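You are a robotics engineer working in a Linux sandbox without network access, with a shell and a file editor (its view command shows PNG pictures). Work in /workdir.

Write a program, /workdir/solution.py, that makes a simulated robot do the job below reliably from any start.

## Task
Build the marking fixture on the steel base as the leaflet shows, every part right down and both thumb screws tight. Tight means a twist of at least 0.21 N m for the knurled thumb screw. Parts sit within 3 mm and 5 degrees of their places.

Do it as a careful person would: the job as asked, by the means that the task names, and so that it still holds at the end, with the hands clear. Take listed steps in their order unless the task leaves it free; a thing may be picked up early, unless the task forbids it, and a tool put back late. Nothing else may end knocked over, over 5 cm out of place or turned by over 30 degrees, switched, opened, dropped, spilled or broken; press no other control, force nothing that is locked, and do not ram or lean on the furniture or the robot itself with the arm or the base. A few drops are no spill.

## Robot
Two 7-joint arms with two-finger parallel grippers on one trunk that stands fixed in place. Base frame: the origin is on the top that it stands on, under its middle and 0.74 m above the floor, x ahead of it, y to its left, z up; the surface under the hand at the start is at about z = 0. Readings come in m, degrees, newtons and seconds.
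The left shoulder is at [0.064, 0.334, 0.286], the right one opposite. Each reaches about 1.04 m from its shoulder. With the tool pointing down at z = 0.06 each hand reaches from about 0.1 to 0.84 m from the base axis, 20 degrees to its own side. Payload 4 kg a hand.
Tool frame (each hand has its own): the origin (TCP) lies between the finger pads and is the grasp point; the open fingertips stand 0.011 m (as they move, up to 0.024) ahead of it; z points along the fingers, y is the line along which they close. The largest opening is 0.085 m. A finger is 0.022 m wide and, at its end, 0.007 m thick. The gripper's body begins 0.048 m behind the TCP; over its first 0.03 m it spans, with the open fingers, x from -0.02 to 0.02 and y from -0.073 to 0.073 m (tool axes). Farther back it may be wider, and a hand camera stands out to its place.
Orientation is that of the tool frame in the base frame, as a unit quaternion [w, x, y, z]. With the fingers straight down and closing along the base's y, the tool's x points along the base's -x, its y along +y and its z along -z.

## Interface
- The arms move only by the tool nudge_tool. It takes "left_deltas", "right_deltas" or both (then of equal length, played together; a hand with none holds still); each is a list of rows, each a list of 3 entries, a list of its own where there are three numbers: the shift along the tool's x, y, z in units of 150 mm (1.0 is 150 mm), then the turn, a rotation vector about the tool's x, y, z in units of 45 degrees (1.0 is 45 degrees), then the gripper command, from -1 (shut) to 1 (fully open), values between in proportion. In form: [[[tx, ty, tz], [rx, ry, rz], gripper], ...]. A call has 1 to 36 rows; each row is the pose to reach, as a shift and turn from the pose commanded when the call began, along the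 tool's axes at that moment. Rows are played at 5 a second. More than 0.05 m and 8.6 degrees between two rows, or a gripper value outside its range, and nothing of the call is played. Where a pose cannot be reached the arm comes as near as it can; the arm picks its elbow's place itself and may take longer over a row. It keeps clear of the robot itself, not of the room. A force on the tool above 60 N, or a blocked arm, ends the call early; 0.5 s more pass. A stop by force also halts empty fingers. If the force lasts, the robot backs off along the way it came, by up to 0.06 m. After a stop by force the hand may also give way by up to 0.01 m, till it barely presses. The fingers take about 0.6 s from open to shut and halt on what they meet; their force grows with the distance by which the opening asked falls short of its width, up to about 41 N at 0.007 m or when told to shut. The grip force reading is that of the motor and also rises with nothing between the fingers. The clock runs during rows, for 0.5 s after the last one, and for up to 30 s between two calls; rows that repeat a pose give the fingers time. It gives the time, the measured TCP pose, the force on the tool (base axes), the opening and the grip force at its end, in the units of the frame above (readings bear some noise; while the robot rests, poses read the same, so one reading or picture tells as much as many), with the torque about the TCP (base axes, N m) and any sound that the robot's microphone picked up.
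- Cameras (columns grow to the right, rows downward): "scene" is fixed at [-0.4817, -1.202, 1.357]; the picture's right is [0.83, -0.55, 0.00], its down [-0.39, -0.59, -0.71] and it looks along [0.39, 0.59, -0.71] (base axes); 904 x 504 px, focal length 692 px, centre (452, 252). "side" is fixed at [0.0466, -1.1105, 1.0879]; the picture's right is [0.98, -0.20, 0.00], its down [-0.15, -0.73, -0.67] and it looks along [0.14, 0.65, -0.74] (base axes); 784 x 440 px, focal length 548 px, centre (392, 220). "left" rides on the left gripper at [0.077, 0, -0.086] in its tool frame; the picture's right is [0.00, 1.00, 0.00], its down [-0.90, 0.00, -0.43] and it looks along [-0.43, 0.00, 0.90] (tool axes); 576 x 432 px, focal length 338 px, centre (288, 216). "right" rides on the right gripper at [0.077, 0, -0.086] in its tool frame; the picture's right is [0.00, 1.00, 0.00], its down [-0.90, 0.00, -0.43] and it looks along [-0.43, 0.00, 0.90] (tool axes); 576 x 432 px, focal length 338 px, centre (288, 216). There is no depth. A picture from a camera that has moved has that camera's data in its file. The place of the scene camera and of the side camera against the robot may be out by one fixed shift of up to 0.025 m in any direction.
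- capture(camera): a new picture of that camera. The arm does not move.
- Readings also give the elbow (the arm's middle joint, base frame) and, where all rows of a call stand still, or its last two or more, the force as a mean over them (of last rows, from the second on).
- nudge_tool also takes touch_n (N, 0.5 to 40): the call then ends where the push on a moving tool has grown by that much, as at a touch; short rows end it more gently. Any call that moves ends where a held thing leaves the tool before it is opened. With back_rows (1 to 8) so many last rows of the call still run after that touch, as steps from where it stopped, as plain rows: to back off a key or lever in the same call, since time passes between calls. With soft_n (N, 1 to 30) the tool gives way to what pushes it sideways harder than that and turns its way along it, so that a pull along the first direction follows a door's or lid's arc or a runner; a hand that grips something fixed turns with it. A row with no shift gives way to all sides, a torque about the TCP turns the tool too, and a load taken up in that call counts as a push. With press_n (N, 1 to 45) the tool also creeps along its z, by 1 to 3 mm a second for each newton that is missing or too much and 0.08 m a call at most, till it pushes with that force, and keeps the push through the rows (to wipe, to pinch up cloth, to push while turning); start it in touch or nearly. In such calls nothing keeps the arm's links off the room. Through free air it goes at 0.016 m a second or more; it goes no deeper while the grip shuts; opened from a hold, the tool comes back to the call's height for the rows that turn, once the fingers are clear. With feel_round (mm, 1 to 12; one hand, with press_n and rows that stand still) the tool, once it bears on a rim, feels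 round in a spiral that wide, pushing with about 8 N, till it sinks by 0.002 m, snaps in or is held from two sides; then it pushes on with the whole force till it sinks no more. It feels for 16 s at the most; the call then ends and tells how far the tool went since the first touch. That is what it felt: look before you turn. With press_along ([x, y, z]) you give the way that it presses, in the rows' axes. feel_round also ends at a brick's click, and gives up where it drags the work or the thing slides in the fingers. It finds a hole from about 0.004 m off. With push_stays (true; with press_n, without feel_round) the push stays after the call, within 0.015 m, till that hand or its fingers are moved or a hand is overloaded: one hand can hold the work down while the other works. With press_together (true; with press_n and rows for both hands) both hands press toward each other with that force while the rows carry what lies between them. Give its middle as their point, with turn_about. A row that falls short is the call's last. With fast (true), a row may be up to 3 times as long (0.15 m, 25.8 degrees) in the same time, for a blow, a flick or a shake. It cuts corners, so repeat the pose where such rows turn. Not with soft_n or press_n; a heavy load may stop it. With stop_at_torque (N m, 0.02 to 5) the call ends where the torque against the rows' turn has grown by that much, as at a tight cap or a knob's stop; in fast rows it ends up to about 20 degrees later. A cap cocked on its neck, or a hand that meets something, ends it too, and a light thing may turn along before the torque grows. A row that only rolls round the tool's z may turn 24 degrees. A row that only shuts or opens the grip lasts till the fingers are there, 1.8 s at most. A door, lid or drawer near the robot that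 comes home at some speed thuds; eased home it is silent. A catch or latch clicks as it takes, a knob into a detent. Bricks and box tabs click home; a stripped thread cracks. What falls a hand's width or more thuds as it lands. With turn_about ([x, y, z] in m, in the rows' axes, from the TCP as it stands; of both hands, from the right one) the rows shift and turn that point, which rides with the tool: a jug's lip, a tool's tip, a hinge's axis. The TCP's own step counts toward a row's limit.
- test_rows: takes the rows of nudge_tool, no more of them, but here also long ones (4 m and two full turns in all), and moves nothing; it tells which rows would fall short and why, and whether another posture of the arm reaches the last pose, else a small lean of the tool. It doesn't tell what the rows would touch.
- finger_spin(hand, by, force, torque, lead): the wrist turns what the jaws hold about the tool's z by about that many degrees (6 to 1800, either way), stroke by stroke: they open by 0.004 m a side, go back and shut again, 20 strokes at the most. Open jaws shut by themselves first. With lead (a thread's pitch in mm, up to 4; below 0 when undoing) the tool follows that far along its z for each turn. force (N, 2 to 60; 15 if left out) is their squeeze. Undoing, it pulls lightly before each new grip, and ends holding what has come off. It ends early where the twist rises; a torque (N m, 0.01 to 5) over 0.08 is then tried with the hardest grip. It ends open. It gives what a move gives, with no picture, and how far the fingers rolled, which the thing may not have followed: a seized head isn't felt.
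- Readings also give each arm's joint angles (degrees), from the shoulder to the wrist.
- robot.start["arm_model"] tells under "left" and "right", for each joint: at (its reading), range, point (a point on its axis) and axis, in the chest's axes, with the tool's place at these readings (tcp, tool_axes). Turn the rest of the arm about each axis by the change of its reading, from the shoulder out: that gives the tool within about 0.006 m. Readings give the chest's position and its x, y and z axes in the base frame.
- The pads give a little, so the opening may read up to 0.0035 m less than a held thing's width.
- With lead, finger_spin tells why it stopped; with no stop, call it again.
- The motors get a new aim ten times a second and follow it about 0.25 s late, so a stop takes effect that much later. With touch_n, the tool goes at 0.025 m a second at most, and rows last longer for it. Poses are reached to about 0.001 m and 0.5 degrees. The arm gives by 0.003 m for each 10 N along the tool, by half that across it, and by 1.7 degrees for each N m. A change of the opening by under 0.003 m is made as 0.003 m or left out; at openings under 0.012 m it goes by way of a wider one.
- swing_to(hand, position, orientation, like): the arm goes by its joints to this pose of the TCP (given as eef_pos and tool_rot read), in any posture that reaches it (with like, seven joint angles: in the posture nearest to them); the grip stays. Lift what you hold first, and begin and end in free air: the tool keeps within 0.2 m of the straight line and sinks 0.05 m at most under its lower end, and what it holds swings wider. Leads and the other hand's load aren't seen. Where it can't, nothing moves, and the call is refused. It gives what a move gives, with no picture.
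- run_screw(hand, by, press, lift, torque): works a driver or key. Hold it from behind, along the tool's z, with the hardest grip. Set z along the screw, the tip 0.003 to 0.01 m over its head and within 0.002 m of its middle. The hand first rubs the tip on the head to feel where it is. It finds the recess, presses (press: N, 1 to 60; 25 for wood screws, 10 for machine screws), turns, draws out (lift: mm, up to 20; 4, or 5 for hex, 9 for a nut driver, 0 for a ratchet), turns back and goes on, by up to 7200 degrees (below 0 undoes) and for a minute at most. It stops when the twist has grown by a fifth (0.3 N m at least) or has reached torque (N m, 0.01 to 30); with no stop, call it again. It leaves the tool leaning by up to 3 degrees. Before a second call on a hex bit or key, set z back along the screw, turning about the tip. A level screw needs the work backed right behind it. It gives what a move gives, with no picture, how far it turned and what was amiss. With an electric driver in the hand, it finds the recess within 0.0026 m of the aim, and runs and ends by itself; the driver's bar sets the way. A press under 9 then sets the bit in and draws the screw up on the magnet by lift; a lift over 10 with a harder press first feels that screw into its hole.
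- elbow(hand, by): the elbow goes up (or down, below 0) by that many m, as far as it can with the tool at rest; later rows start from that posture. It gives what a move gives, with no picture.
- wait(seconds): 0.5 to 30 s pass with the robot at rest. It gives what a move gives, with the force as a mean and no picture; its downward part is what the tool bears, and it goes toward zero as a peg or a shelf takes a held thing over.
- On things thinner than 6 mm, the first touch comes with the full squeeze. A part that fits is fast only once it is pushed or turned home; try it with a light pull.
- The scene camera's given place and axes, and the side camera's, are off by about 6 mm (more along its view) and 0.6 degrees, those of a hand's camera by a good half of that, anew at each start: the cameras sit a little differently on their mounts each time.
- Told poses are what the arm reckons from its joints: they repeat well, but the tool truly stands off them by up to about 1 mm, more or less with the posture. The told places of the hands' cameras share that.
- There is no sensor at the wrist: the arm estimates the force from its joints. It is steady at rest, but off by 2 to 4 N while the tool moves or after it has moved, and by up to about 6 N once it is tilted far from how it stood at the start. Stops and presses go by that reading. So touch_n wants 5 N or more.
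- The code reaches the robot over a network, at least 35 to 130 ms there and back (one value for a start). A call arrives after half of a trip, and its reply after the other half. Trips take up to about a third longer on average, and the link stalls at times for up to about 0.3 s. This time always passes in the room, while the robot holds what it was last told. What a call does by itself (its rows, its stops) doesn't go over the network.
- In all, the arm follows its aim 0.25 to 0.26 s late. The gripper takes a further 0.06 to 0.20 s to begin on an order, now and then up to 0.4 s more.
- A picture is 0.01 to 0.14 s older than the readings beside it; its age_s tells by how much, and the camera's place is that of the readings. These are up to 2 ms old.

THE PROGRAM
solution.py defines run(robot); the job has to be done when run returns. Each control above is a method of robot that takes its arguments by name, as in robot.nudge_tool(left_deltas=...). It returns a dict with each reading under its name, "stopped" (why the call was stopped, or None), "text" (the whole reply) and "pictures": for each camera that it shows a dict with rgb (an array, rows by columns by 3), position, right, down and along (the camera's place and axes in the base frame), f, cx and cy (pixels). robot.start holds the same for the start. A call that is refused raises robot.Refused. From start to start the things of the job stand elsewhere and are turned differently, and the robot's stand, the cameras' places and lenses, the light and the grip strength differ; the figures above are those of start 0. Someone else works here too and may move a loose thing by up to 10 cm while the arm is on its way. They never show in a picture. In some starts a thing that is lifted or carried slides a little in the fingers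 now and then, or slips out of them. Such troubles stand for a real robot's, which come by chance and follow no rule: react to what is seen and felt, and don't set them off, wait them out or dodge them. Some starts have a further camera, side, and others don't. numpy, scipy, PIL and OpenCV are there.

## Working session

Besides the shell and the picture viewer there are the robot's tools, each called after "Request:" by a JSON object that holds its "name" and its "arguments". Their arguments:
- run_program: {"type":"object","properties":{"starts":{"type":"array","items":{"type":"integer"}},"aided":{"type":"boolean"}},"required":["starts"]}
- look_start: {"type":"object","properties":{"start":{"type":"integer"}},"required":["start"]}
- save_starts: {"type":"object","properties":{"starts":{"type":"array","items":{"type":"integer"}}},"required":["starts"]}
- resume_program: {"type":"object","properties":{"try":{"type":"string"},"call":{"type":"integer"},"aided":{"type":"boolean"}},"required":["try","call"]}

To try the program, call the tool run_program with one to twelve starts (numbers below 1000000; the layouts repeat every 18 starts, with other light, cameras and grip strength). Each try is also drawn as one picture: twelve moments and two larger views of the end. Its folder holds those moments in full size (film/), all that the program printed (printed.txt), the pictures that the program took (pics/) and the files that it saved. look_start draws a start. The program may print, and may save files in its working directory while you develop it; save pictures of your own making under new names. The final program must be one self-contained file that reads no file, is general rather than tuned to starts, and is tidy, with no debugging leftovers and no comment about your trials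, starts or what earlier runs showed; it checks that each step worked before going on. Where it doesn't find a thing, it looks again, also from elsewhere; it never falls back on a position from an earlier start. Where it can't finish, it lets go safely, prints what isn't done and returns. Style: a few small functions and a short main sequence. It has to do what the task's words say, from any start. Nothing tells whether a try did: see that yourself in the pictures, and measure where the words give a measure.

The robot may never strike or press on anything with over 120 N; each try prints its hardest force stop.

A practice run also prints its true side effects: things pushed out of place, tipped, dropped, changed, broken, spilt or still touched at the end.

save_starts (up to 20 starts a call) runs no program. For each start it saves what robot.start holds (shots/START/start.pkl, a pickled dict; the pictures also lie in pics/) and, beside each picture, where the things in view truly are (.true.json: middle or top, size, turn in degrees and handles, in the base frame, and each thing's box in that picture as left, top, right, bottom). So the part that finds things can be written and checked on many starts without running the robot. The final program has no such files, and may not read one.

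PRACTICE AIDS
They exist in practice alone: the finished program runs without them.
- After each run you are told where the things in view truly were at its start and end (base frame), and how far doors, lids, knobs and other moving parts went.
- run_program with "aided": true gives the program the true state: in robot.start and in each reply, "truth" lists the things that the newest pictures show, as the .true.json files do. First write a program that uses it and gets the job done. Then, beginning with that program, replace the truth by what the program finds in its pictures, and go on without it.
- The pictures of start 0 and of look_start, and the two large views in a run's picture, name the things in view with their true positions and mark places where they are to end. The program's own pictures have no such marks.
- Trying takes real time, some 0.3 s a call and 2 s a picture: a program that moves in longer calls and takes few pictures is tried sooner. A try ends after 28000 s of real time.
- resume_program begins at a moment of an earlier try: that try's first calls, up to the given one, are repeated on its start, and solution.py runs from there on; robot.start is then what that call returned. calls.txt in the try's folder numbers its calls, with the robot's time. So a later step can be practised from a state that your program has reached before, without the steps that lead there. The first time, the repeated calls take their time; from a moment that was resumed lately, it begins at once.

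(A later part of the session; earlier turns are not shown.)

```bash
cd /workdir && cat src/f_grips.py
```

```text
# ---------------------------------------------------------------- choosing a grip

SPARE, BACK = 0.012, 0.07
PITCHES = (0, 5, 10, 15, 22, 30, 45, 60, 75, 90, 120, 135, 150, 180)
DEPTHS = (-5, -3, -1.3, 1, 4, 6.5, 9, 14)


@dataclass(eq=False)
class Grip:
    """A way to hold a part: its width between the fingers, its pose in the tool's frame, and how slight the hold is."""
    kind: Kind
    width: float
    held: np.ndarray
    cost: float = 0.0

    def tool(self, frame):
        return frame @ inverse(self.held)

    def balls(self):
        """The shut hand and the part in it."""
        outline = self.kind.solid.edges()[0]
        return np.vstack([hand_balls(self.width), np.pad(apply(self.held, outline[::3]), ((0, 0), (0, 1)))])


@dataclass(eq=False)
class Access:
    """How an arm gets at a part: the part's pose, and the postures over it with the open and with the loaded hand."""
    cost: float
    frame: np.ndarray
    empty: np.ndarray
    loaded: np.ndarray


@dataclass(eq=False)
class Move:
    cost: float = np.inf
    arm: Arm = None
    grip: Grip = None
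    pick: Access = None
    place: Access = None


@functools.cache
def grips(kind):
    """The ways to hold this kind."""
    found = {}
    for (width, low, high, axes), pitch, way, beyond in itertools.product(kind.holds, PITCHES, (1, -1), DEPTHS):
        faces, hand = np.arange(low + 0.5, high)[:, None] * MM * UP, hand_balls(width * MM)
        heights = range(low - 8 * (pitch > 90), high + 6 * (pitch < 90), 2 + (high - low) // 15)
        for height, aside in itertools.product(heights, (0, 14, -14) if kind is PLATE else (0,)):
            tips = shift(z=height * MM) @ DOWN @ turn(y=way * pitch) @ shift(z=beyond * MM)
            x, _, z = apply(inverse(tips), faces).T / MM
            contact = np.clip(np.min([11 - abs(x), -z, 37 + z], 0) / 3, 0, 1).sum()
            tool = axes @ shift(x=aside * MM) @ tips @ shift(z=-fingertip(width * MM))
            if contact > 3.5 and clearance(hand[hand[:, 3] > 0], tool, kind.solid) > 0:
                cost = 8 / contact + abs(beyond - 7) / 200 + abs(aside) / 25 + tilt(axes) / 90
                found[tuple((tool / MM).round().flat)] = Grip(kind, width * MM, inverse(tool), cost)
    return list(found.values())


def lofted(tools, balls):
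    """These tool poses, raised till the balls are above all that stands loose on the bench."""
    raised = tools.copy()
    raised[..., 2, 3] += np.maximum(LOFT - (apply(tools, balls[:, :3])[..., 2] - balls[:, 3]).min(-1), 0)
    return raised


@functools.cache
def hand_room(opening):
    """The hand's balls, grown the more the farther they lie from the fingers."""
    balls = hand_balls(opening)
    return balls + np.outer(0.05 * np.maximum(-balls[:, 2], 0) + 0.008 * (balls[:, 3] > 0.015), (0, 0, 0, 1))


def crowding(gaps, ample):
    return np.maximum(1 - gaps / ample, 0) ** 2


def lean_costs(grip, frames):
    """For each pose of the part: how far the hand leans, and how near it comes to the bench."""
    heights, balls = grip.tool(frames)[:, 2], hand_room(grip.width)
    leans = np.degrees(np.arccos(np.clip(-heights[:, 2], -1, 1)))
    gaps = heights[:, 3] + (heights[:, :3] @ balls[:, :3].T - balls[:, 3]).min(1)
    return np.where((gaps > 1.2 * MM) & (leans < 80), leans / 200 + (leans / 100) ** 2 + crowding(gaps, 4 * MM) / 2, np.inf)


def hand_costs(grip, frames, room):
    """For each pose of the part: how far the hand leans, and how near it comes to other things there and on its way."""
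    tools, shut, wide = grip.tool(frames), hand_room(grip.width), hand_room(grip.width + SPARE)
    leans, gaps = lean_costs(grip, frames), np.zeros(len(tools))
    fits = np.nonzero(leans < np.inf)[0]
    for balls in (shut[::7], shut, wide):
        fits = fits[clearance(balls, tools[fits], room) > 1.2 * MM]
    if len(fits):
        coming = [shift(z=up) @ tools[fits] @ shift(z=-back) for back, up in ((0.008, 0), (0.025, 0), (0.045, 0), (BACK, 0), (BACK, 0.03))]
        going = [shift(z=up) @ tools[fits] for up in (0.008, 0.03, 0.06, 0.1)]
        gaps[fits] = np.minimum(clearance(wide, np.array(coming), room).min(0), clearance(shut, np.array(going), room).min(0))
    return np.where(gaps > 2 * MM, leans + crowding(gaps, 9 * MM), np.inf)


def access(arm, grip, frames, costs, room):
    """The arm's best way to get at the part in one of these poses, or None."""
    tried = np.argsort(costs + CHANCE.uniform(0, 0.05, len(costs)))[:min(30, np.isfinite(costs).sum())]
    which, angles = arm.postures(grip.tool(frames[tried]))
    if not len(which):
        return None
    frames, costs, wide = frames[tried[which]], costs[tried[which]], hand_balls(grip.width + SPARE)
    tools = grip.tool(frames)
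    hovers = tools @ shift(z=-BACK)
    ends = [arm.solve(goals, angles, 8) for goals in (lofted(hovers, wide), lofted(tools, grip.balls()), hovers)]
    postures = [angles] + [posture for posture, _ in ends]
    link_gap, hand_gap = np.min([arm.gaps(posture, room + TOP, wide[wide[:, 3] > 0.015]) for posture in postures], 0)
    slack = np.min([arm.slack(posture) for posture in postures], 0)
    shunned = sum(crowding(length(posture[:, None] - arm.dead_ends), 150).sum(1) for posture in postures[:3])
    costs = (costs + crowding(link_gap, 0.05) + crowding(slack, 12) + (angles[:, 2] / 200) ** 2 + shunned / 2
             + np.maximum(-arm.sign * tools[:, 1, 3], 0) + CHANCE.uniform(0, 0.05, len(which)))
    costs[(np.minimum(link_gap, hand_gap) < 0.012) | (slack < 3) | ~np.all([reached for _, reached in ends], 0)] = np.inf
    best = costs.argmin()
    return Access(costs[best], frames[best], ends[0][0][best], ends[1][0][best]) if costs[best] < np.inf else None


def likenesses(kind, frame):
    """All poses that are the same to the part as this one."""
    return (upturned(kind, frame) if 3 < tilt(frame) < 177 else frame) @ np.array(kind.turns)


def plan_move(bench, part, starts, goals, limit=np.inf):
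    """The best way to take the part from one of these poses to one of those, if there is one that costs less than the limit."""
    room, best, tries = bench.room(part), Move(limit), collections.Counter()
    rooms = {arm: room + bench.other(arm).solid(PARKED) for arm in bench.arms}
    ends = [np.concatenate([likenesses(part.kind, frame) for frame in frames]) for frames in (starts, goals)]
    nearby = [(room + ARM_FEET.grown(0.011)).near(frames[0, :3, 3], 0.35) for frames in ends]
    least = {grip: grip.cost + sum(lean_costs(grip, frames).min() for frames in ends) for grip in grips(part.kind)}
    for grip in sorted(least, key=least.get):
        bound, costs, slant = least[grip] + 0.2, [], tuple(grip.held[:3, :3].round(2).flat)
        for frames, things in zip(ends, nearby):
            if bound < best.cost and tries[slant] < 6:
                costs.append(hand_costs(grip, frames, things))
                bound += costs[-1].min() - lean_costs(grip, frames).min()
        if bound < best.cost and costs:
            tries[slant] += 1
            for arm in bench.arms:
                pick = access(arm, grip, ends[0], costs[0], rooms[arm])
                place = pick and access(arm, grip, ends[1], costs[1], rooms[arm])
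                if place and grip.cost + pick.cost + place.cost < best.cost:
                    best = Move(grip.cost + pick.cost + place.cost, arm, grip, pick, place)
    return best if best.arm else Move()


def free_poses(bench, part):
    """Sets of poses in which the part can rest in the open to be taken again, the most upright first."""
    places = grid(bench.middle[:2] + (0.15, 0), (0.2, 0.48), 0.02)
    space = (bench.room(part) + ARM_FEET).distance(places + 5 * MM * UP)
    reach = np.minimum(*(length(places - arm.pivots[0] * (1, 1, 0)) for arm in bench.arms))
    merits = np.minimum(space, 0.12) - 0.5 * np.maximum(abs(reach - 0.42) - 0.1, 0) - 0.05 * length(places - part.middle())
    as_it_lies = shift(*-part.middle()[:2], -part.solid().lowest()) @ part.frame
    stances = [leanings(part.kind, [lean], 45) for lean in part.kind.resting] + [[spin @ as_it_lies for spin in SPINS[::3]]]
    return [pose(places[merits.argmax()]) @ np.array(poses) for poses in stances]


def choose_move(bench, part, seat):
    """The move that takes the part to its seat or, where that is awkward, to a handier pose first; and which it is.

    A chain of moves counts as much as its worst move, and a little more for each further one."""
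    best = direct = plan_move(bench, part, [part.frame], [seat])
    if direct.cost > 2.4 and part.kind in SMALL:
        least, worst, further, handy = direct.cost + (direct.grip.cost if direct.arm else 0), 0, 1, []
        for poses in free_poses(bench, part):
            onward = plan_move(bench, part, poses, handy or [seat], least - further)
            if onward.arm:
                worst = max(worst, onward.cost)
                for goals, more in (([onward.pick.frame], further), (poses, further + 1)):
                    aside = plan_move(bench, part, [part.frame], goals, least - more) if worst + more < least else Move()
                    if aside.arm:
                        best, least = aside, max(aside.cost, worst) + more
                further, handy = further + 1, [*handy, *poses]
    return best, best is direct


def can_carry(bench, move):
    """Whether there is a way for the loaded hand; if not, the arm will shun the posture that it was to end in."""
    is_clear = route(move.arm, move.pick.loaded, move.place.loaded, bench.airspace(move.arm, PARKED), move.grip.balls()) is not None
    if not is_clear:
        print("  CANNOT CARRY", move.pick.loaded.round(), move.place.loaded.round())  # DEV
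        move.arm.shun(move.place.loaded)
    return is_clear


def either_arm(bench, grip, frames, costs, room):
    """The best move of either arm that takes this grip on a thing in one of these poses, and leaves it there."""
    ways = {arm: access(arm, grip, frames, costs, room + bench.other(arm).solid(PARKED)) for arm in bench.arms}
    if not any(ways.values()):
        raise Trouble(f"there is no room for the hand at the {grip.kind.name}")
    return min((Move(way.cost, arm, grip, way) for arm, way in ways.items() if way), key=lambda move: move.cost)


def dragging_move(bench, part):
    """How to set the shut fingers on top of the part, and the shift that takes it into the open."""
    room, outline = bench.room(part), part.solid().edges()[0]
    shifts = np.array(SPINS)[:, :3, 0] * 0.04
    gaps = (room + ARM_FEET).distance(outline + np.linspace(shifts / 8, shifts, 8)[..., None, :])
    space = (room + ARM_FEET).distance(part.middle() + shifts[:, None] + np.array([0.02, 0.06])[:, None] * UP).sum(1)
    out = shifts[(space + np.minimum(gaps, 0.03).mean((0, 2)) + 10 * np.minimum(gaps.min((0, 2)), 0)).argmax()]
    top = outline[outline[:, 2] > outline[:, 2].max() - MM].mean(0)
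    tips = [turn(), shift(x=6 * MM)] + [turn(y=lean) @ shift(x=-10 * MM) for lean in (8, 20, 35, 50)]
    frames = np.array([pose(top) @ spin @ tip @ half for tip in tips for spin in SPINS for half in HALF_TURNS])
    grip = tips_grip(part.kind, 0, DOWN)
    costs = hand_costs(grip, frames, room) + hand_costs(grip, pose(out) @ frames, room) + 30 * length(frames[:, :3, 3] - top)
    return either_arm(bench, grip, frames, costs, room), out


def tips_grip(kind, width, tips):
    """The grip that has the fingertips in this pose on the part."""
    return Grip(kind, width, shift(z=fingertip(width)) @ inverse(tips))


def double_grips(kind, sign):
    """Grips for a giving and a taking hand at once, the part's poses between the two, and the cost; sign is the giver's side."""
    if kind is SHIELD:
        for side, aside, beyond in itertools.product((1, -1), (0.035, 0.01, 0.06, -0.015), (8, 3, 0.6)):
            across = pose((-beyond * MM, -side * aside, OPEN / 2), (0, -90, 0)) @ turn(z=-90 * side)
            above = shift(y=side * (0.07 - aside), z=0.06) @ DOWN @ turn(z=90 * side)
            meeting = pose((0.3, 0, 0.3), (45 * sign, 0, 0)) @ turn(z=90 * sign)
            yield tips_grip(kind, OPEN, across), tips_grip(kind, 4 * MM, above), meeting, 10 * abs(aside - 0.03) - beyond / 10
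    if kind is PLATE:
        for aside, below, above, roll in itertools.product((0.015, -0.015), (90, 270), (90, 270), (0, 90, 180, 270)):
            below, above = shift(y=aside, z=7.5 * MM) @ turn(z=below), shift(y=-aside, z=2.5 * MM) @ DOWN @ turn(z=above)
            meeting = pose((0.42, 0, 0.42), (90 * sign, 0, 0)) @ turn(z=roll)
            yield tips_grip(kind, 0.058, below), tips_grip(kind, 0.058, above), meeting, 0


def passing_moves(bench, part, seat):
    """For a flat part with its wrong side up: how one hand lifts it, and how the other takes it on to its seat; or None."""
    def way(arm, grip, frames):
        return access(arm, grip, frames, hand_costs(grip, frames, room), room)

    room, pairs = bench.room(part), []
    for giver, taker in itertools.permutations(bench.arms):
        for first, second, meeting, cost in double_grips(part.kind, giver.sign):
            meeting = shift(y=bench.middle[1] / 2) @ meeting[None]
            give, take = (access(arm, grip, meeting, np.zeros(1), room) for arm, grip in ((giver, first), (taker, second)))
            ways = [way(giver, first, likenesses(part.kind, part.frame)), give, take, way(taker, second, likenesses(part.kind, seat))]
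            if all(ways):
                cost += sum(each.cost for each in ways)
                pairs.append((Move(cost, giver, first, *ways[:2]), Move(cost, taker, second, *ways[2:])))
    return min(pairs, key=lambda pair: pair[0].cost, default=None)


def spinning_move(bench, screw):
    """How to hold the screw for spinning: from straight above or, beside an arm's foot, leaning a little away from that."""
    away = min(((screw.frame[:3, 3] - arm.pivots[0]) * (1, 1, 0) for arm in bench.arms), key=length)
    is_cramped = length(away) < 0.17
    grip = tips_grip(SCREW, 0.028, shift(z=0.034) @ DOWN @ turn(y=-7 * is_cramped) @ shift(z=7 * MM))
    frames, room = likenesses(SCREW, screw.frame), bench.room(screw)
    costs = hand_costs(grip, frames, room) + is_cramped * 10 * (1 - grip.tool(frames)[:, :3, 0] @ unit(away))
    if costs.max() == np.inf:
        raise Trouble("there is no room to spin the screw")
    return either_arm(bench, grip, frames, costs, room)
```

```bash
cd /workdir && cat src/g_skills.py; cat src/y_log.py src/z_drop.py src/z_looks.py
```

```text
# ---------------------------------------------------------------- the work

def holds(arm, grip):
    return abs(arm.width - grip.width) < min(4 * MM, 0.6 * grip.width)


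def check_hold(arm, grip):
    if not holds(arm, grip):
        raise Trouble(f"the {grip.kind.name} is not in the hand")


def go_over(bench, arm, posture):
    bench.park(bench.other(arm))
    if not bench.go(arm, posture[None]):
        arm.shun(posture)
        raise Trouble(f"the {arm.side} arm finds no clear way")


def edge_in(arm, goal):
    """Takes the tool the last stretch to the goal, slowly, and stops at a touch."""
    arm.line(goal, 5 * MM, touch_n=10)
    if length(arm.tool[:3, 3] - goal[:3, 3]) > 3 * MM:
        arm.shun(arm.angles)
        raise Trouble("something is in the hand's way")


def straddle(arm, goal):
    """Sets the wide open fingers about a thing that is just as wide: one against its edge first, then the other."""
    edge = shift(y=OPEN / 2, z=fingertip(OPEN) - 4 * MM)
    tilted = goal @ edge @ turn(x=8) @ inverse(edge)
    edge_in(arm, tilted @ shift(y=4 * MM))
    arm.line(tilted @ shift(y=-MM), 2 * MM)
    arm.line(goal @ shift(y=-4 * MM), MM, touch_n=12)


def close_on(arm, grip, frame):
    """Brings the open hand about the part in this pose, and shuts it."""
    (straddle if grip.width == OPEN else edge_in)(arm, grip.tool(frame))
    arm.grip(0)
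    check_hold(arm, grip)
    arm.load = grip


def rise(arm, balls):
    arm.line(lofted(arm.tool, balls), 0.02)


def withdraw(arm, grip):
    """Opens the hand, and takes it back and up from where it worked."""
    is_free, arm.load = arm.width < 0.4 * grip.width and arm.tool[2, 3] > LOFT + 0.02, None
    arm.grip(grip.width + SPARE)
    if not is_free:
        arm.line(arm.tool @ shift(z=-BACK), 0.02)
    rise(arm, hand_balls(arm.width))


def reach_for(bench, part, arm, grip, way):
    """Brings the open hand before the part, and takes a last look at it."""
    arm.grip(grip.width + SPARE)
    go_over(bench, arm, way.empty)
    arm.line(grip.tool(way.frame) @ shift(z=-BACK))
    seen = Thing(part.kind, way.frame)
    support = fit(seen, [bench.view(arm)], bench.scene(part), (3, 3, 0.5, 0.5, 0.5, 2))
    print("  hover", round(support, 2), ((seen.frame - way.frame)[:3, 3] / MM).round(1))  # DEV
    if support < 0.3:
        rise(arm, hand_balls(arm.width))
        raise Trouble(f"the {part.kind.name} is not where it was")
    part.frame = seen.frame


def press_down(arm, force, shifts=np.zeros((2, 3)), **options):
    """Presses the tool straight down, while it makes these shifts."""
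    goals = [pose(each) @ arm.tool for each in shifts]
    return arm.play(goals, press_n=force, press_along=(arm.tool[:3, :3].T @ -UP).tolist(), **options)


def set_in(arm, grip, goal, depth):
    """Lowers the held part to the goal, feeling for the hole of this depth where it lands on the rim."""
    rim = depth
    for width, share in ((4, 0.45), (6, 0.45), (8, 0.75)):
        arm.line(shift(z=rim + 0.015) @ grip.tool(goal), 0.02)
        check_hold(arm, grip)
        arm.line(shift(z=rim + 0.006) @ grip.tool(goal), 0.01)
        for options in ({"feel_round": width}, {}):
            r = press_down(arm, 10, **options)
            check_hold(arm, grip)
            print("  press", options, (((arm.tool @ grip.held) - goal)[:3, 3] / MM).round(1), arm.force, (r["stopped"] or "")[-90:-44])  # DEV
            height = (arm.tool @ grip.held)[2, 3] - goal[2, 3]
            if height < rim - depth + share * min(depth, 0.027):
                return
        rim = max(rim, height)  # The part may have slid down in the fingers.
    raise Trouble(f"the {grip.kind.name} does not go in")


def set_down(arm, grip, goal):
    """Lowers the held part till it bears on what is under it."""
    arm.line(shift(z=0.03) @ grip.tool(goal), 0.02)
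    arm.line(shift(z=-3 * MM) @ grip.tool(goal), 2 * MM, touch_n=8)


def carry(bench, arm, grip, way):
    """Lifts the held part and takes it over its place."""
    rise(arm, grip.balls())
    check_hold(arm, grip)
    go_over(bench, arm, way.loaded)
    check_hold(arm, grip)


def deliver(bench, part, move, put):
    """Takes the held part where the move says and puts it there; failing that back, or else straight down."""
    arm, grip = move.arm, move.grip
    for way, goal, put in ((move.place, bench.as_reckoned(arm, move.place.frame), put), (move.pick, part.frame, set_down)):
        try:
            if way and holds(arm, grip):
                carry(bench, arm, grip, way)
                put(arm, grip, goal)
                part.frame = goal
                return
        except Trouble as trouble:
            print(f"{part.kind.name}: {trouble}")
    if holds(arm, grip):
        arm.line(shift(z=-part.kind.solid.at(arm.tool @ grip.held).lowest()) @ arm.tool, touch_n=8)
    print("  LOST at", (arm.tool @ grip.held)[:3, 3].round(3), "from", part.frame[:3, 3].round(3), arm.width)  # DEV
    part.frame, part.rating = pose(arm.tool[:3, 3] * (1, 1, 0)), 0


def transfer(bench, part, move, put):
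    """Picks the part up, delivers it and takes the hand away."""
    reach_for(bench, part, move.arm, move.grip, move.pick)
    try:
        close_on(move.arm, move.grip, part.frame)
        bench.things.remove(part)
        deliver(bench, part, move, put)
        bench.things.append(part)
    finally:
        withdraw(move.arm, move.grip)


def pass_across(bench, part, give, take, put):
    """Takes the part to its seat by way of both hands."""
    def hand_over(giver, grip, _):
        take.arm.grip(take.grip.width + SPARE)
        if not bench.go(take.arm, take.pick.empty[None]):
            raise Trouble("the hands cannot meet")
        try:
            close_on(take.arm, take.grip, giver.tool @ grip.held)
        except Trouble:
            withdraw(take.arm, take.grip)
            raise

    transfer(bench, part, give, hand_over)
    if holds(take.arm, take.grip):
        bench.things.remove(part)
        deliver(bench, part, Move(arm=take.arm, grip=take.grip, place=take.place), put)
        bench.things.append(part)
        withdraw(take.arm, take.grip)


def is_seated(bench, arm, part, seat):
    """Whether views from several sides show a part like this one right down in the seat, and the right way round."""
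    def support(thing):
        return fit(thing, views, bench.scene(part), (1.5, 1.5, 4, 1, 1, 1), reach=4 * MM)

    views = []
    for lean in (35, 28, 20):
        seen = Thing(part.kind, bench.as_reckoned(arm, seat))
        views += bench.look(arm, seen.middle(), 0.24 + 0.8 * part.kind.size, lean, 2)
        if len(views) > 1:
            turned = 0 if part.kind.is_round else max([0] + [support(Thing(part.kind, twin)) for twin in twins(part.kind, seen.frame)[1:]])
            print("  seated", len(views), round(support(s := Thing(part.kind, seen.frame)), 2), round(turned, 2), ((s.frame - seat)[:3, 3] / MM).round(1))  # DEV
            if support(seen) > max(0.48, turned - 0.02) and seen.frame[2, 3] - seat[2, 3] < 3 * MM:
                return True
    print("  NOT SEATED")  # DEV
    return False


def drag(bench, part):
    """Draws a part that leaves the fingers no room into the open, pressing on it from above."""
    move, out = dragging_move(bench, part)
    arm, start = move.arm, move.grip.tool(move.pick.frame)
    print("  DRAG", arm.side, start[:3, 3].round(3), out.round(3))  # DEV
    arm.grip(0)
    go_over(bench, arm, move.pick.empty)
    try:
        arm.line(start @ shift(z=-BACK))
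        edge_in(arm, shift(z=4 * MM) @ start)
        press_down(arm, 6)
        press_down(arm, 6, np.linspace(out / 14, out, 14))
        part.frame = pose(out) @ part.frame
    finally:
        withdraw(arm, move.grip)


def advance(bench, part, seat, depth):
    """Takes the part to its seat or a step toward that, and gives the arm that carried it, if any did."""
    move, is_direct = choose_move(bench, part, seat)
    put = functools.partial(set_in, depth=depth) if is_direct else set_down
    if move.arm is None and (moves := passing_moves(bench, part, seat)):
        print("  PASS", moves[0].arm.side, round(moves[0].cost, 2), (moves[0].grip.held[:3, 3] / MM).round())  # DEV
        pass_across(bench, part, *moves, put)
        return moves[1].arm
    if move.arm is None:
        drag(bench, part)
    elif can_carry(bench, move):
        transfer(bench, part, move, put)
        return move.arm
    return None


def mount(bench, step):
    """Finds a part for the step and seats it."""
    seat, failures = step.seat(bench.things[0].frame), 0
    for _ in range(20):
        try:
            part = bench.locate(step.kind, failures // 2)
            arm = advance(bench, part, seat, step.depth * MM)
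            if arm and length((part.frame - seat)[:2, 3]) < 0.05 and is_seated(bench, arm, part, seat):
                part.frame, part.rating, part.mounted = seat, 1, True
                return part
        except Lost:
            raise
        except Trouble as trouble:
            print(f"{step.kind.name}: {trouble}")
            failures += 1
    raise Trouble(f"the {step.kind.name} could not be seated")


def spin(bench, screw, move, torque):
    """Spins the screw down, and tells whether the twist rose to this torque."""
    reach_for(bench, screw, move.arm, move.grip, move.pick)
    try:
        edge_in(move.arm, move.grip.tool(screw.frame))
        for _ in range(3):
            reply = move.arm.call(bench.robot.finger_spin, hand=move.arm.side, by=1000, force=15, torque=torque, lead=1.0)
            print("  spun", move.arm.side, (move.arm.tool[:3, 3] / MM).round(1), [l for l in reply["text"].split("\n") if "rolled" in l or "stop" in l or "strokes" in l])  # DEV
            if reply["stopped"]:
                return "rose to the torque" in reply["stopped"]
        return False
    finally:
        withdraw(move.arm, move.grip)


def tighten(bench, screw):
    """Turns the thumb screw till it is right down and tight."""
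    down = shift(z=-6 * MM) @ screw.frame
    for torque in (0.3, 0.3, 0.25, 0.25):
        try:
            move = spinning_move(bench, screw)
            is_tight = spin(bench, screw, move, torque)
            if is_seated(bench, move.arm, screw, down):
                screw.frame = down
                if is_tight:
                    return
        except Trouble as trouble:
            print(f"{SCREW.name}: {trouble}")
    raise Trouble("a thumb screw could not be tightened")


def run(robot):
    bench, steps = Bench(robot), list(STEPS)
    try:
        bench.survey()
        while steps:
            part = mount(bench, steps[0])
            if part.kind is SCREW:
                tighten(bench, part)
            steps.pop(0)
        print("The fixture is built.")
    except Trouble as trouble:
        print(f"Stopped: {trouble}. Not done: {', '.join(step.kind.name for step in steps)}.")
    for arm in bench.arms:
        with contextlib.suppress(Trouble):
            bench.go(arm, PARKED[None])


# ---- dev logging
import pickle, time, inspect, builtins, traceback
np.set_printoptions(precision=3, suppress=True, linewidth=200)
_TR = open('trace.txt', 'w')
def print(*a): builtins.print(*a, file=_TR, flush=True)
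_FAILS, _NOTES = [], []
_LOG, _T0, _STATE = [], time.process_time(), {'t': 0}
_NAME = {PLATE: 'blue nest', SHIELD: 'orange', DOWEL: 'dowel', SCREW: 'knurled', SPIGOT: 'round sp', PIN: 'brass', POST: 'grooved', SCREW_BLOCK: 'screw block', SPIGOT_BLOCK: 'spigot block', LEAFLET: 'fixture'}
def _centre(t):
    s = t.kind.solid; lo = (s.frames[:, 2, 3] - s.halves[:, 2]).min(); hi = (s.frames[:, 2, 3] + s.halves[:, 2]).max()
    return (t.frame @ [0, 0, (lo + hi) / 2, 1])[:3]
def _things(b): return [(t.kind.name, t.frame, t.rating, t.mounted) for t in b.things]
_read = Arm.read
def read(self, reply):
    _STATE['t'] = reply.get('time_s', 0); _STATE['ff'] = reply.get(self.side + '_finger_force')
    if reply.get('stopped') and 'sank' not in reply['stopped']: print('   STOP', [f.function for f in inspect.stack()[3:5]], reply['stopped'][:130])
    snd = [l for l in reply.get('text', '').split('\n') if 'sound' in l or 'heard' in l or 'thud' in l]
    if snd: print('   SOUND', snd)
    return _read(self, reply)
Arm.read = read
def view(self, arm):
    arm.read(self.robot.wait(seconds=0.5)); r = self.robot.capture(camera=arm.side); pic = r["pictures"][arm.side]
    balls = np.vstack([each.balls() for each in self.arms])
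    if r.get('truth'): _STATE['truth'] = r['truth']
    if len(_LOG) >= 120 and len(_LOG) < 330: cv2.imwrite(f'view{len(_LOG)}.png', pic['rgb'][..., ::-1])
    _LOG.append(dict(tag=[f.function for f in inspect.stack()[1:5]], side=arm.side, tool=arm.tool, angles=arm.angles, width=arm.width, t=_STATE['t'], other=self.other(arm).angles,
        pic={k: v for k, v in pic.items() if k != 'rgb'}, balls=balls.astype('f4'), truth=r.get('truth'), things=_things(self), mount=arm.mount_error, base=self.bases.get(arm), rests={k.name: (v.frames, v.halves) for k, v in self.rests.items()}, extra=dict(_STATE.get('extra', {}))))
    if len(_LOG) == 1: _LOG[0]['start'] = {k: v for k, v in self.robot.start.items() if k not in ('pictures', 'text', 'truth')}
    if _STATE['t'] > _LIMIT: raise Lost('dev time limit')
    return View(pic, arm, balls)
Bench.view = view
def _dump(): pickle.dump(_LOG, open('log.pkl', 'wb'))
def _err(t):
    tr = [x for x in _STATE.get('truth', []) if 'centre' in x and x['name'].startswith(_NAME[t.kind])]
    if not tr: return ''
    x = min(tr, key=lambda x: length(_centre(t) - x['centre']))
    return f"err {((_centre(t) - x['centre']) / MM).round(1)} true t{x.get('tilt')} y{x.get('yaw')}"
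def _desc(t): return f"{t.kind.name.split()[-1]} {(_centre(t) / MM).round().astype(int)} t{tilt(t.frame):.0f} h{np.degrees(np.arctan2(t.frame[1, 0], t.frame[0, 0])):.0f} r{t.rating:.2f}"
def _stamp(): return f"[t{_STATE['t']:.0f} v{len(_LOG)} cpu{time.process_time() - _T0:.0f}]"
_update = Bench.update
def update(self, views, expected=None):
    before = {t: t.rating for t in self.things}; _update(self, views, expected)
    new = [_desc(t) for t in self.things if t not in before]; doubt = [_desc(t) for t in before if t.rating < SURE and t.rating != before[t]]
    print(' update', _stamp(), len(views), 'new', new, *(['doubt', doubt] if doubt else []))
Bench.update = update
_examine = Bench.examine
def examine(self, thing):
    if thing.rating < SURE: print(' lead', _desc(thing))
    return _examine(self, thing)
Bench.examine = examine
_cal = Bench.calibrate
def calibrate(self, arm, base):
    r = _cal(self, arm, base); print(' cal', _stamp(), arm.side, r, (base.frame[:3, 3] / MM).round(1), (arm.mount_error * 1000).round(1)); return r
Bench.calibrate = calibrate
_choose = choose_move
def choose_move(bench, part, seat):
    print(' part', _desc(part), _err(part)); m, d = _choose(bench, part, seat); g = m.grip
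    if not g: _NOTES.append('drag'); return m, d
    _STATE['extra'] = dict(kind=part.kind.name, held=g.held, width=g.width, pick=m.pick.frame, place=m.place.frame)
    if not d: _NOTES.append('aside ' + part.kind.name.split()[-1])
    print(' move', _stamp(), 'direct' if d else 'ASIDE', f"C{m.cost:.2f} {m.arm.side} g{g.cost:.2f} c{m.pick.cost:.2f}/{m.place.cost:.2f} lean{180 - tilt(g.tool(m.pick.frame)):.0f}/{180 - tilt(g.tool(m.place.frame)):.0f}"); return m, d
_go_over, _swing, _RNG = go_over, Arm.swing, np.random.default_rng()
def go_over(bench, arm, posture):
    load = arm.load
    k = load and load.kind.name.split()[-1]
    drop = load and _RNG.random() < _DROP.get(k, 0) and sum(n.startswith('DROP') for n in _NOTES) < _DROPS and 'DROP ' + k not in _NOTES
    _STATE['kind'] = k
    if drop and _RNG.random() < 0.2: _let_fall(arm); return
    bench.park(bench.other(arm))
    _STATE['throw'] = drop
    try: _go_over(bench, arm, posture)
    finally: drop, _STATE['throw'] = _STATE['throw'], False
    if drop: _let_fall(arm)
def swing(self, angles, may_split=True):
    if _STATE.get('throw') and _RNG.random() < 0.85:
        _STATE['throw'] = False
        f = _RNG.uniform(0.05, 1); far = abs(angles - self.angles).max()
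        a, b = (self.angles + (angles - self.angles) * np.clip(f + d / far, 0, 1) for d in (-12, 12))
        _swing(self, a)
        tools = self.chain(np.linspace(self.angles, b, 8))[0][1:]; g = [-1] * 2 + [min(1, 2 * (self.width + 0.025) / OPEN - 1)] * 5
        steps = inverse(self.tool) @ tools
        try: self.read(self.robot.nudge_tool(**{self.side + "_deltas": [[(s[:3, 3] / 0.15).tolist(), (rotvec(s) / 45).tolist(), k] for s, k in zip(steps, g)]}))
        except self.robot.Refused as e: print('  dev refused', e)
        _let_fall(self); raise Trouble('dev drop')
    return _swing(self, angles, may_split)
Arm.swing = swing
def _let_fall(arm):
    print('  DEV DROP at', arm.tool[:3, 3].round(3)); _NOTES.append('DROP ' + _STATE['kind']); arm.grip(min(OPEN, arm.width + 0.012)); arm.grip(0)
_mount = mount
def mount(bench, step):
    print('STEP', step.kind.name, step.place, _stamp())
    try: p = _mount(bench, step); print(' done', _err(p)); return p
    except Trouble as e:
        print('FAILED', e); _FAILS.append(step.kind.name); raise
    finally: _dump()
_run = run
def run(robot):
    try: _run(robot)
    except Exception: print(traceback.format_exc()); _FAILS.append('CRASH')
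    finally: _dump(); print('END', _stamp()); builtins.print('END', _stamp(), _FAILS, _NOTES)
_LIMIT, _DROP, _DROPS = 4500, {}, 0
_DROP, _DROPS = dict(dowel=.3, screw=.3, spigot=.2, pin=.2, post=.3, shield=.9, plate=.6), 7
_LIMIT = 6000
_SW = []
_swing2 = Arm.swing
def swing(self, angles, may_split=True):
    a0 = self.angles
    try: return _swing2(self, angles, may_split)
    finally: _SW.append(dict(side=self.side, a0=a0, goal=angles, a1=self.angles, force=self.force, t=_STATE['t'], n=_STATE.get('n')))
Arm.swing = swing
def _run(robot):
    b = Bench(robot); b.survey(); _dump()
    def view(arm):
        r = robot.capture(camera='scene'); tr = [y for y in r['truth'] if y['name'] == 'fixture leaflet']
        if tr:
            c = np.array(tr[0]['centre']); 
            if 'c' in _STATE and length(c - _STATE['c']) > 0.0015:
                print('LEAFLET MOVED', c - _STATE['c'], len(_SW)); _NOTES.append('leaf'); b.loose(LEAFLET)[0].frame[:3, 3] += c - _STATE['c']
            _STATE['c'] = c
        _SW.append(dict(leaf=_STATE.get('c')))
        return None
    b.view = view; view(None)
    for n in range(40):
        _STATE['n'] = n
        p = b.middle + (_RNG.uniform(0.2, 0.49), _RNG.uniform(-0.45, 0.45), 0.012)
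        try: print(n, p.round(3), len(b.close_up(Thing(SPIGOT, pose(p)))))
        except Trouble as e:
            print('HIT', n, len(_SW), e, _SW[-1]); _NOTES.append('hit')
            for cam in ('scene', _SW[-1]['side']): cv2.imwrite(f'hit{len(_SW)}_{cam}.png', robot.capture(camera=cam)['pictures'][cam]['rgb'][..., ::-1])
    pickle.dump(_SW, open('sw.pkl', 'wb'))
```

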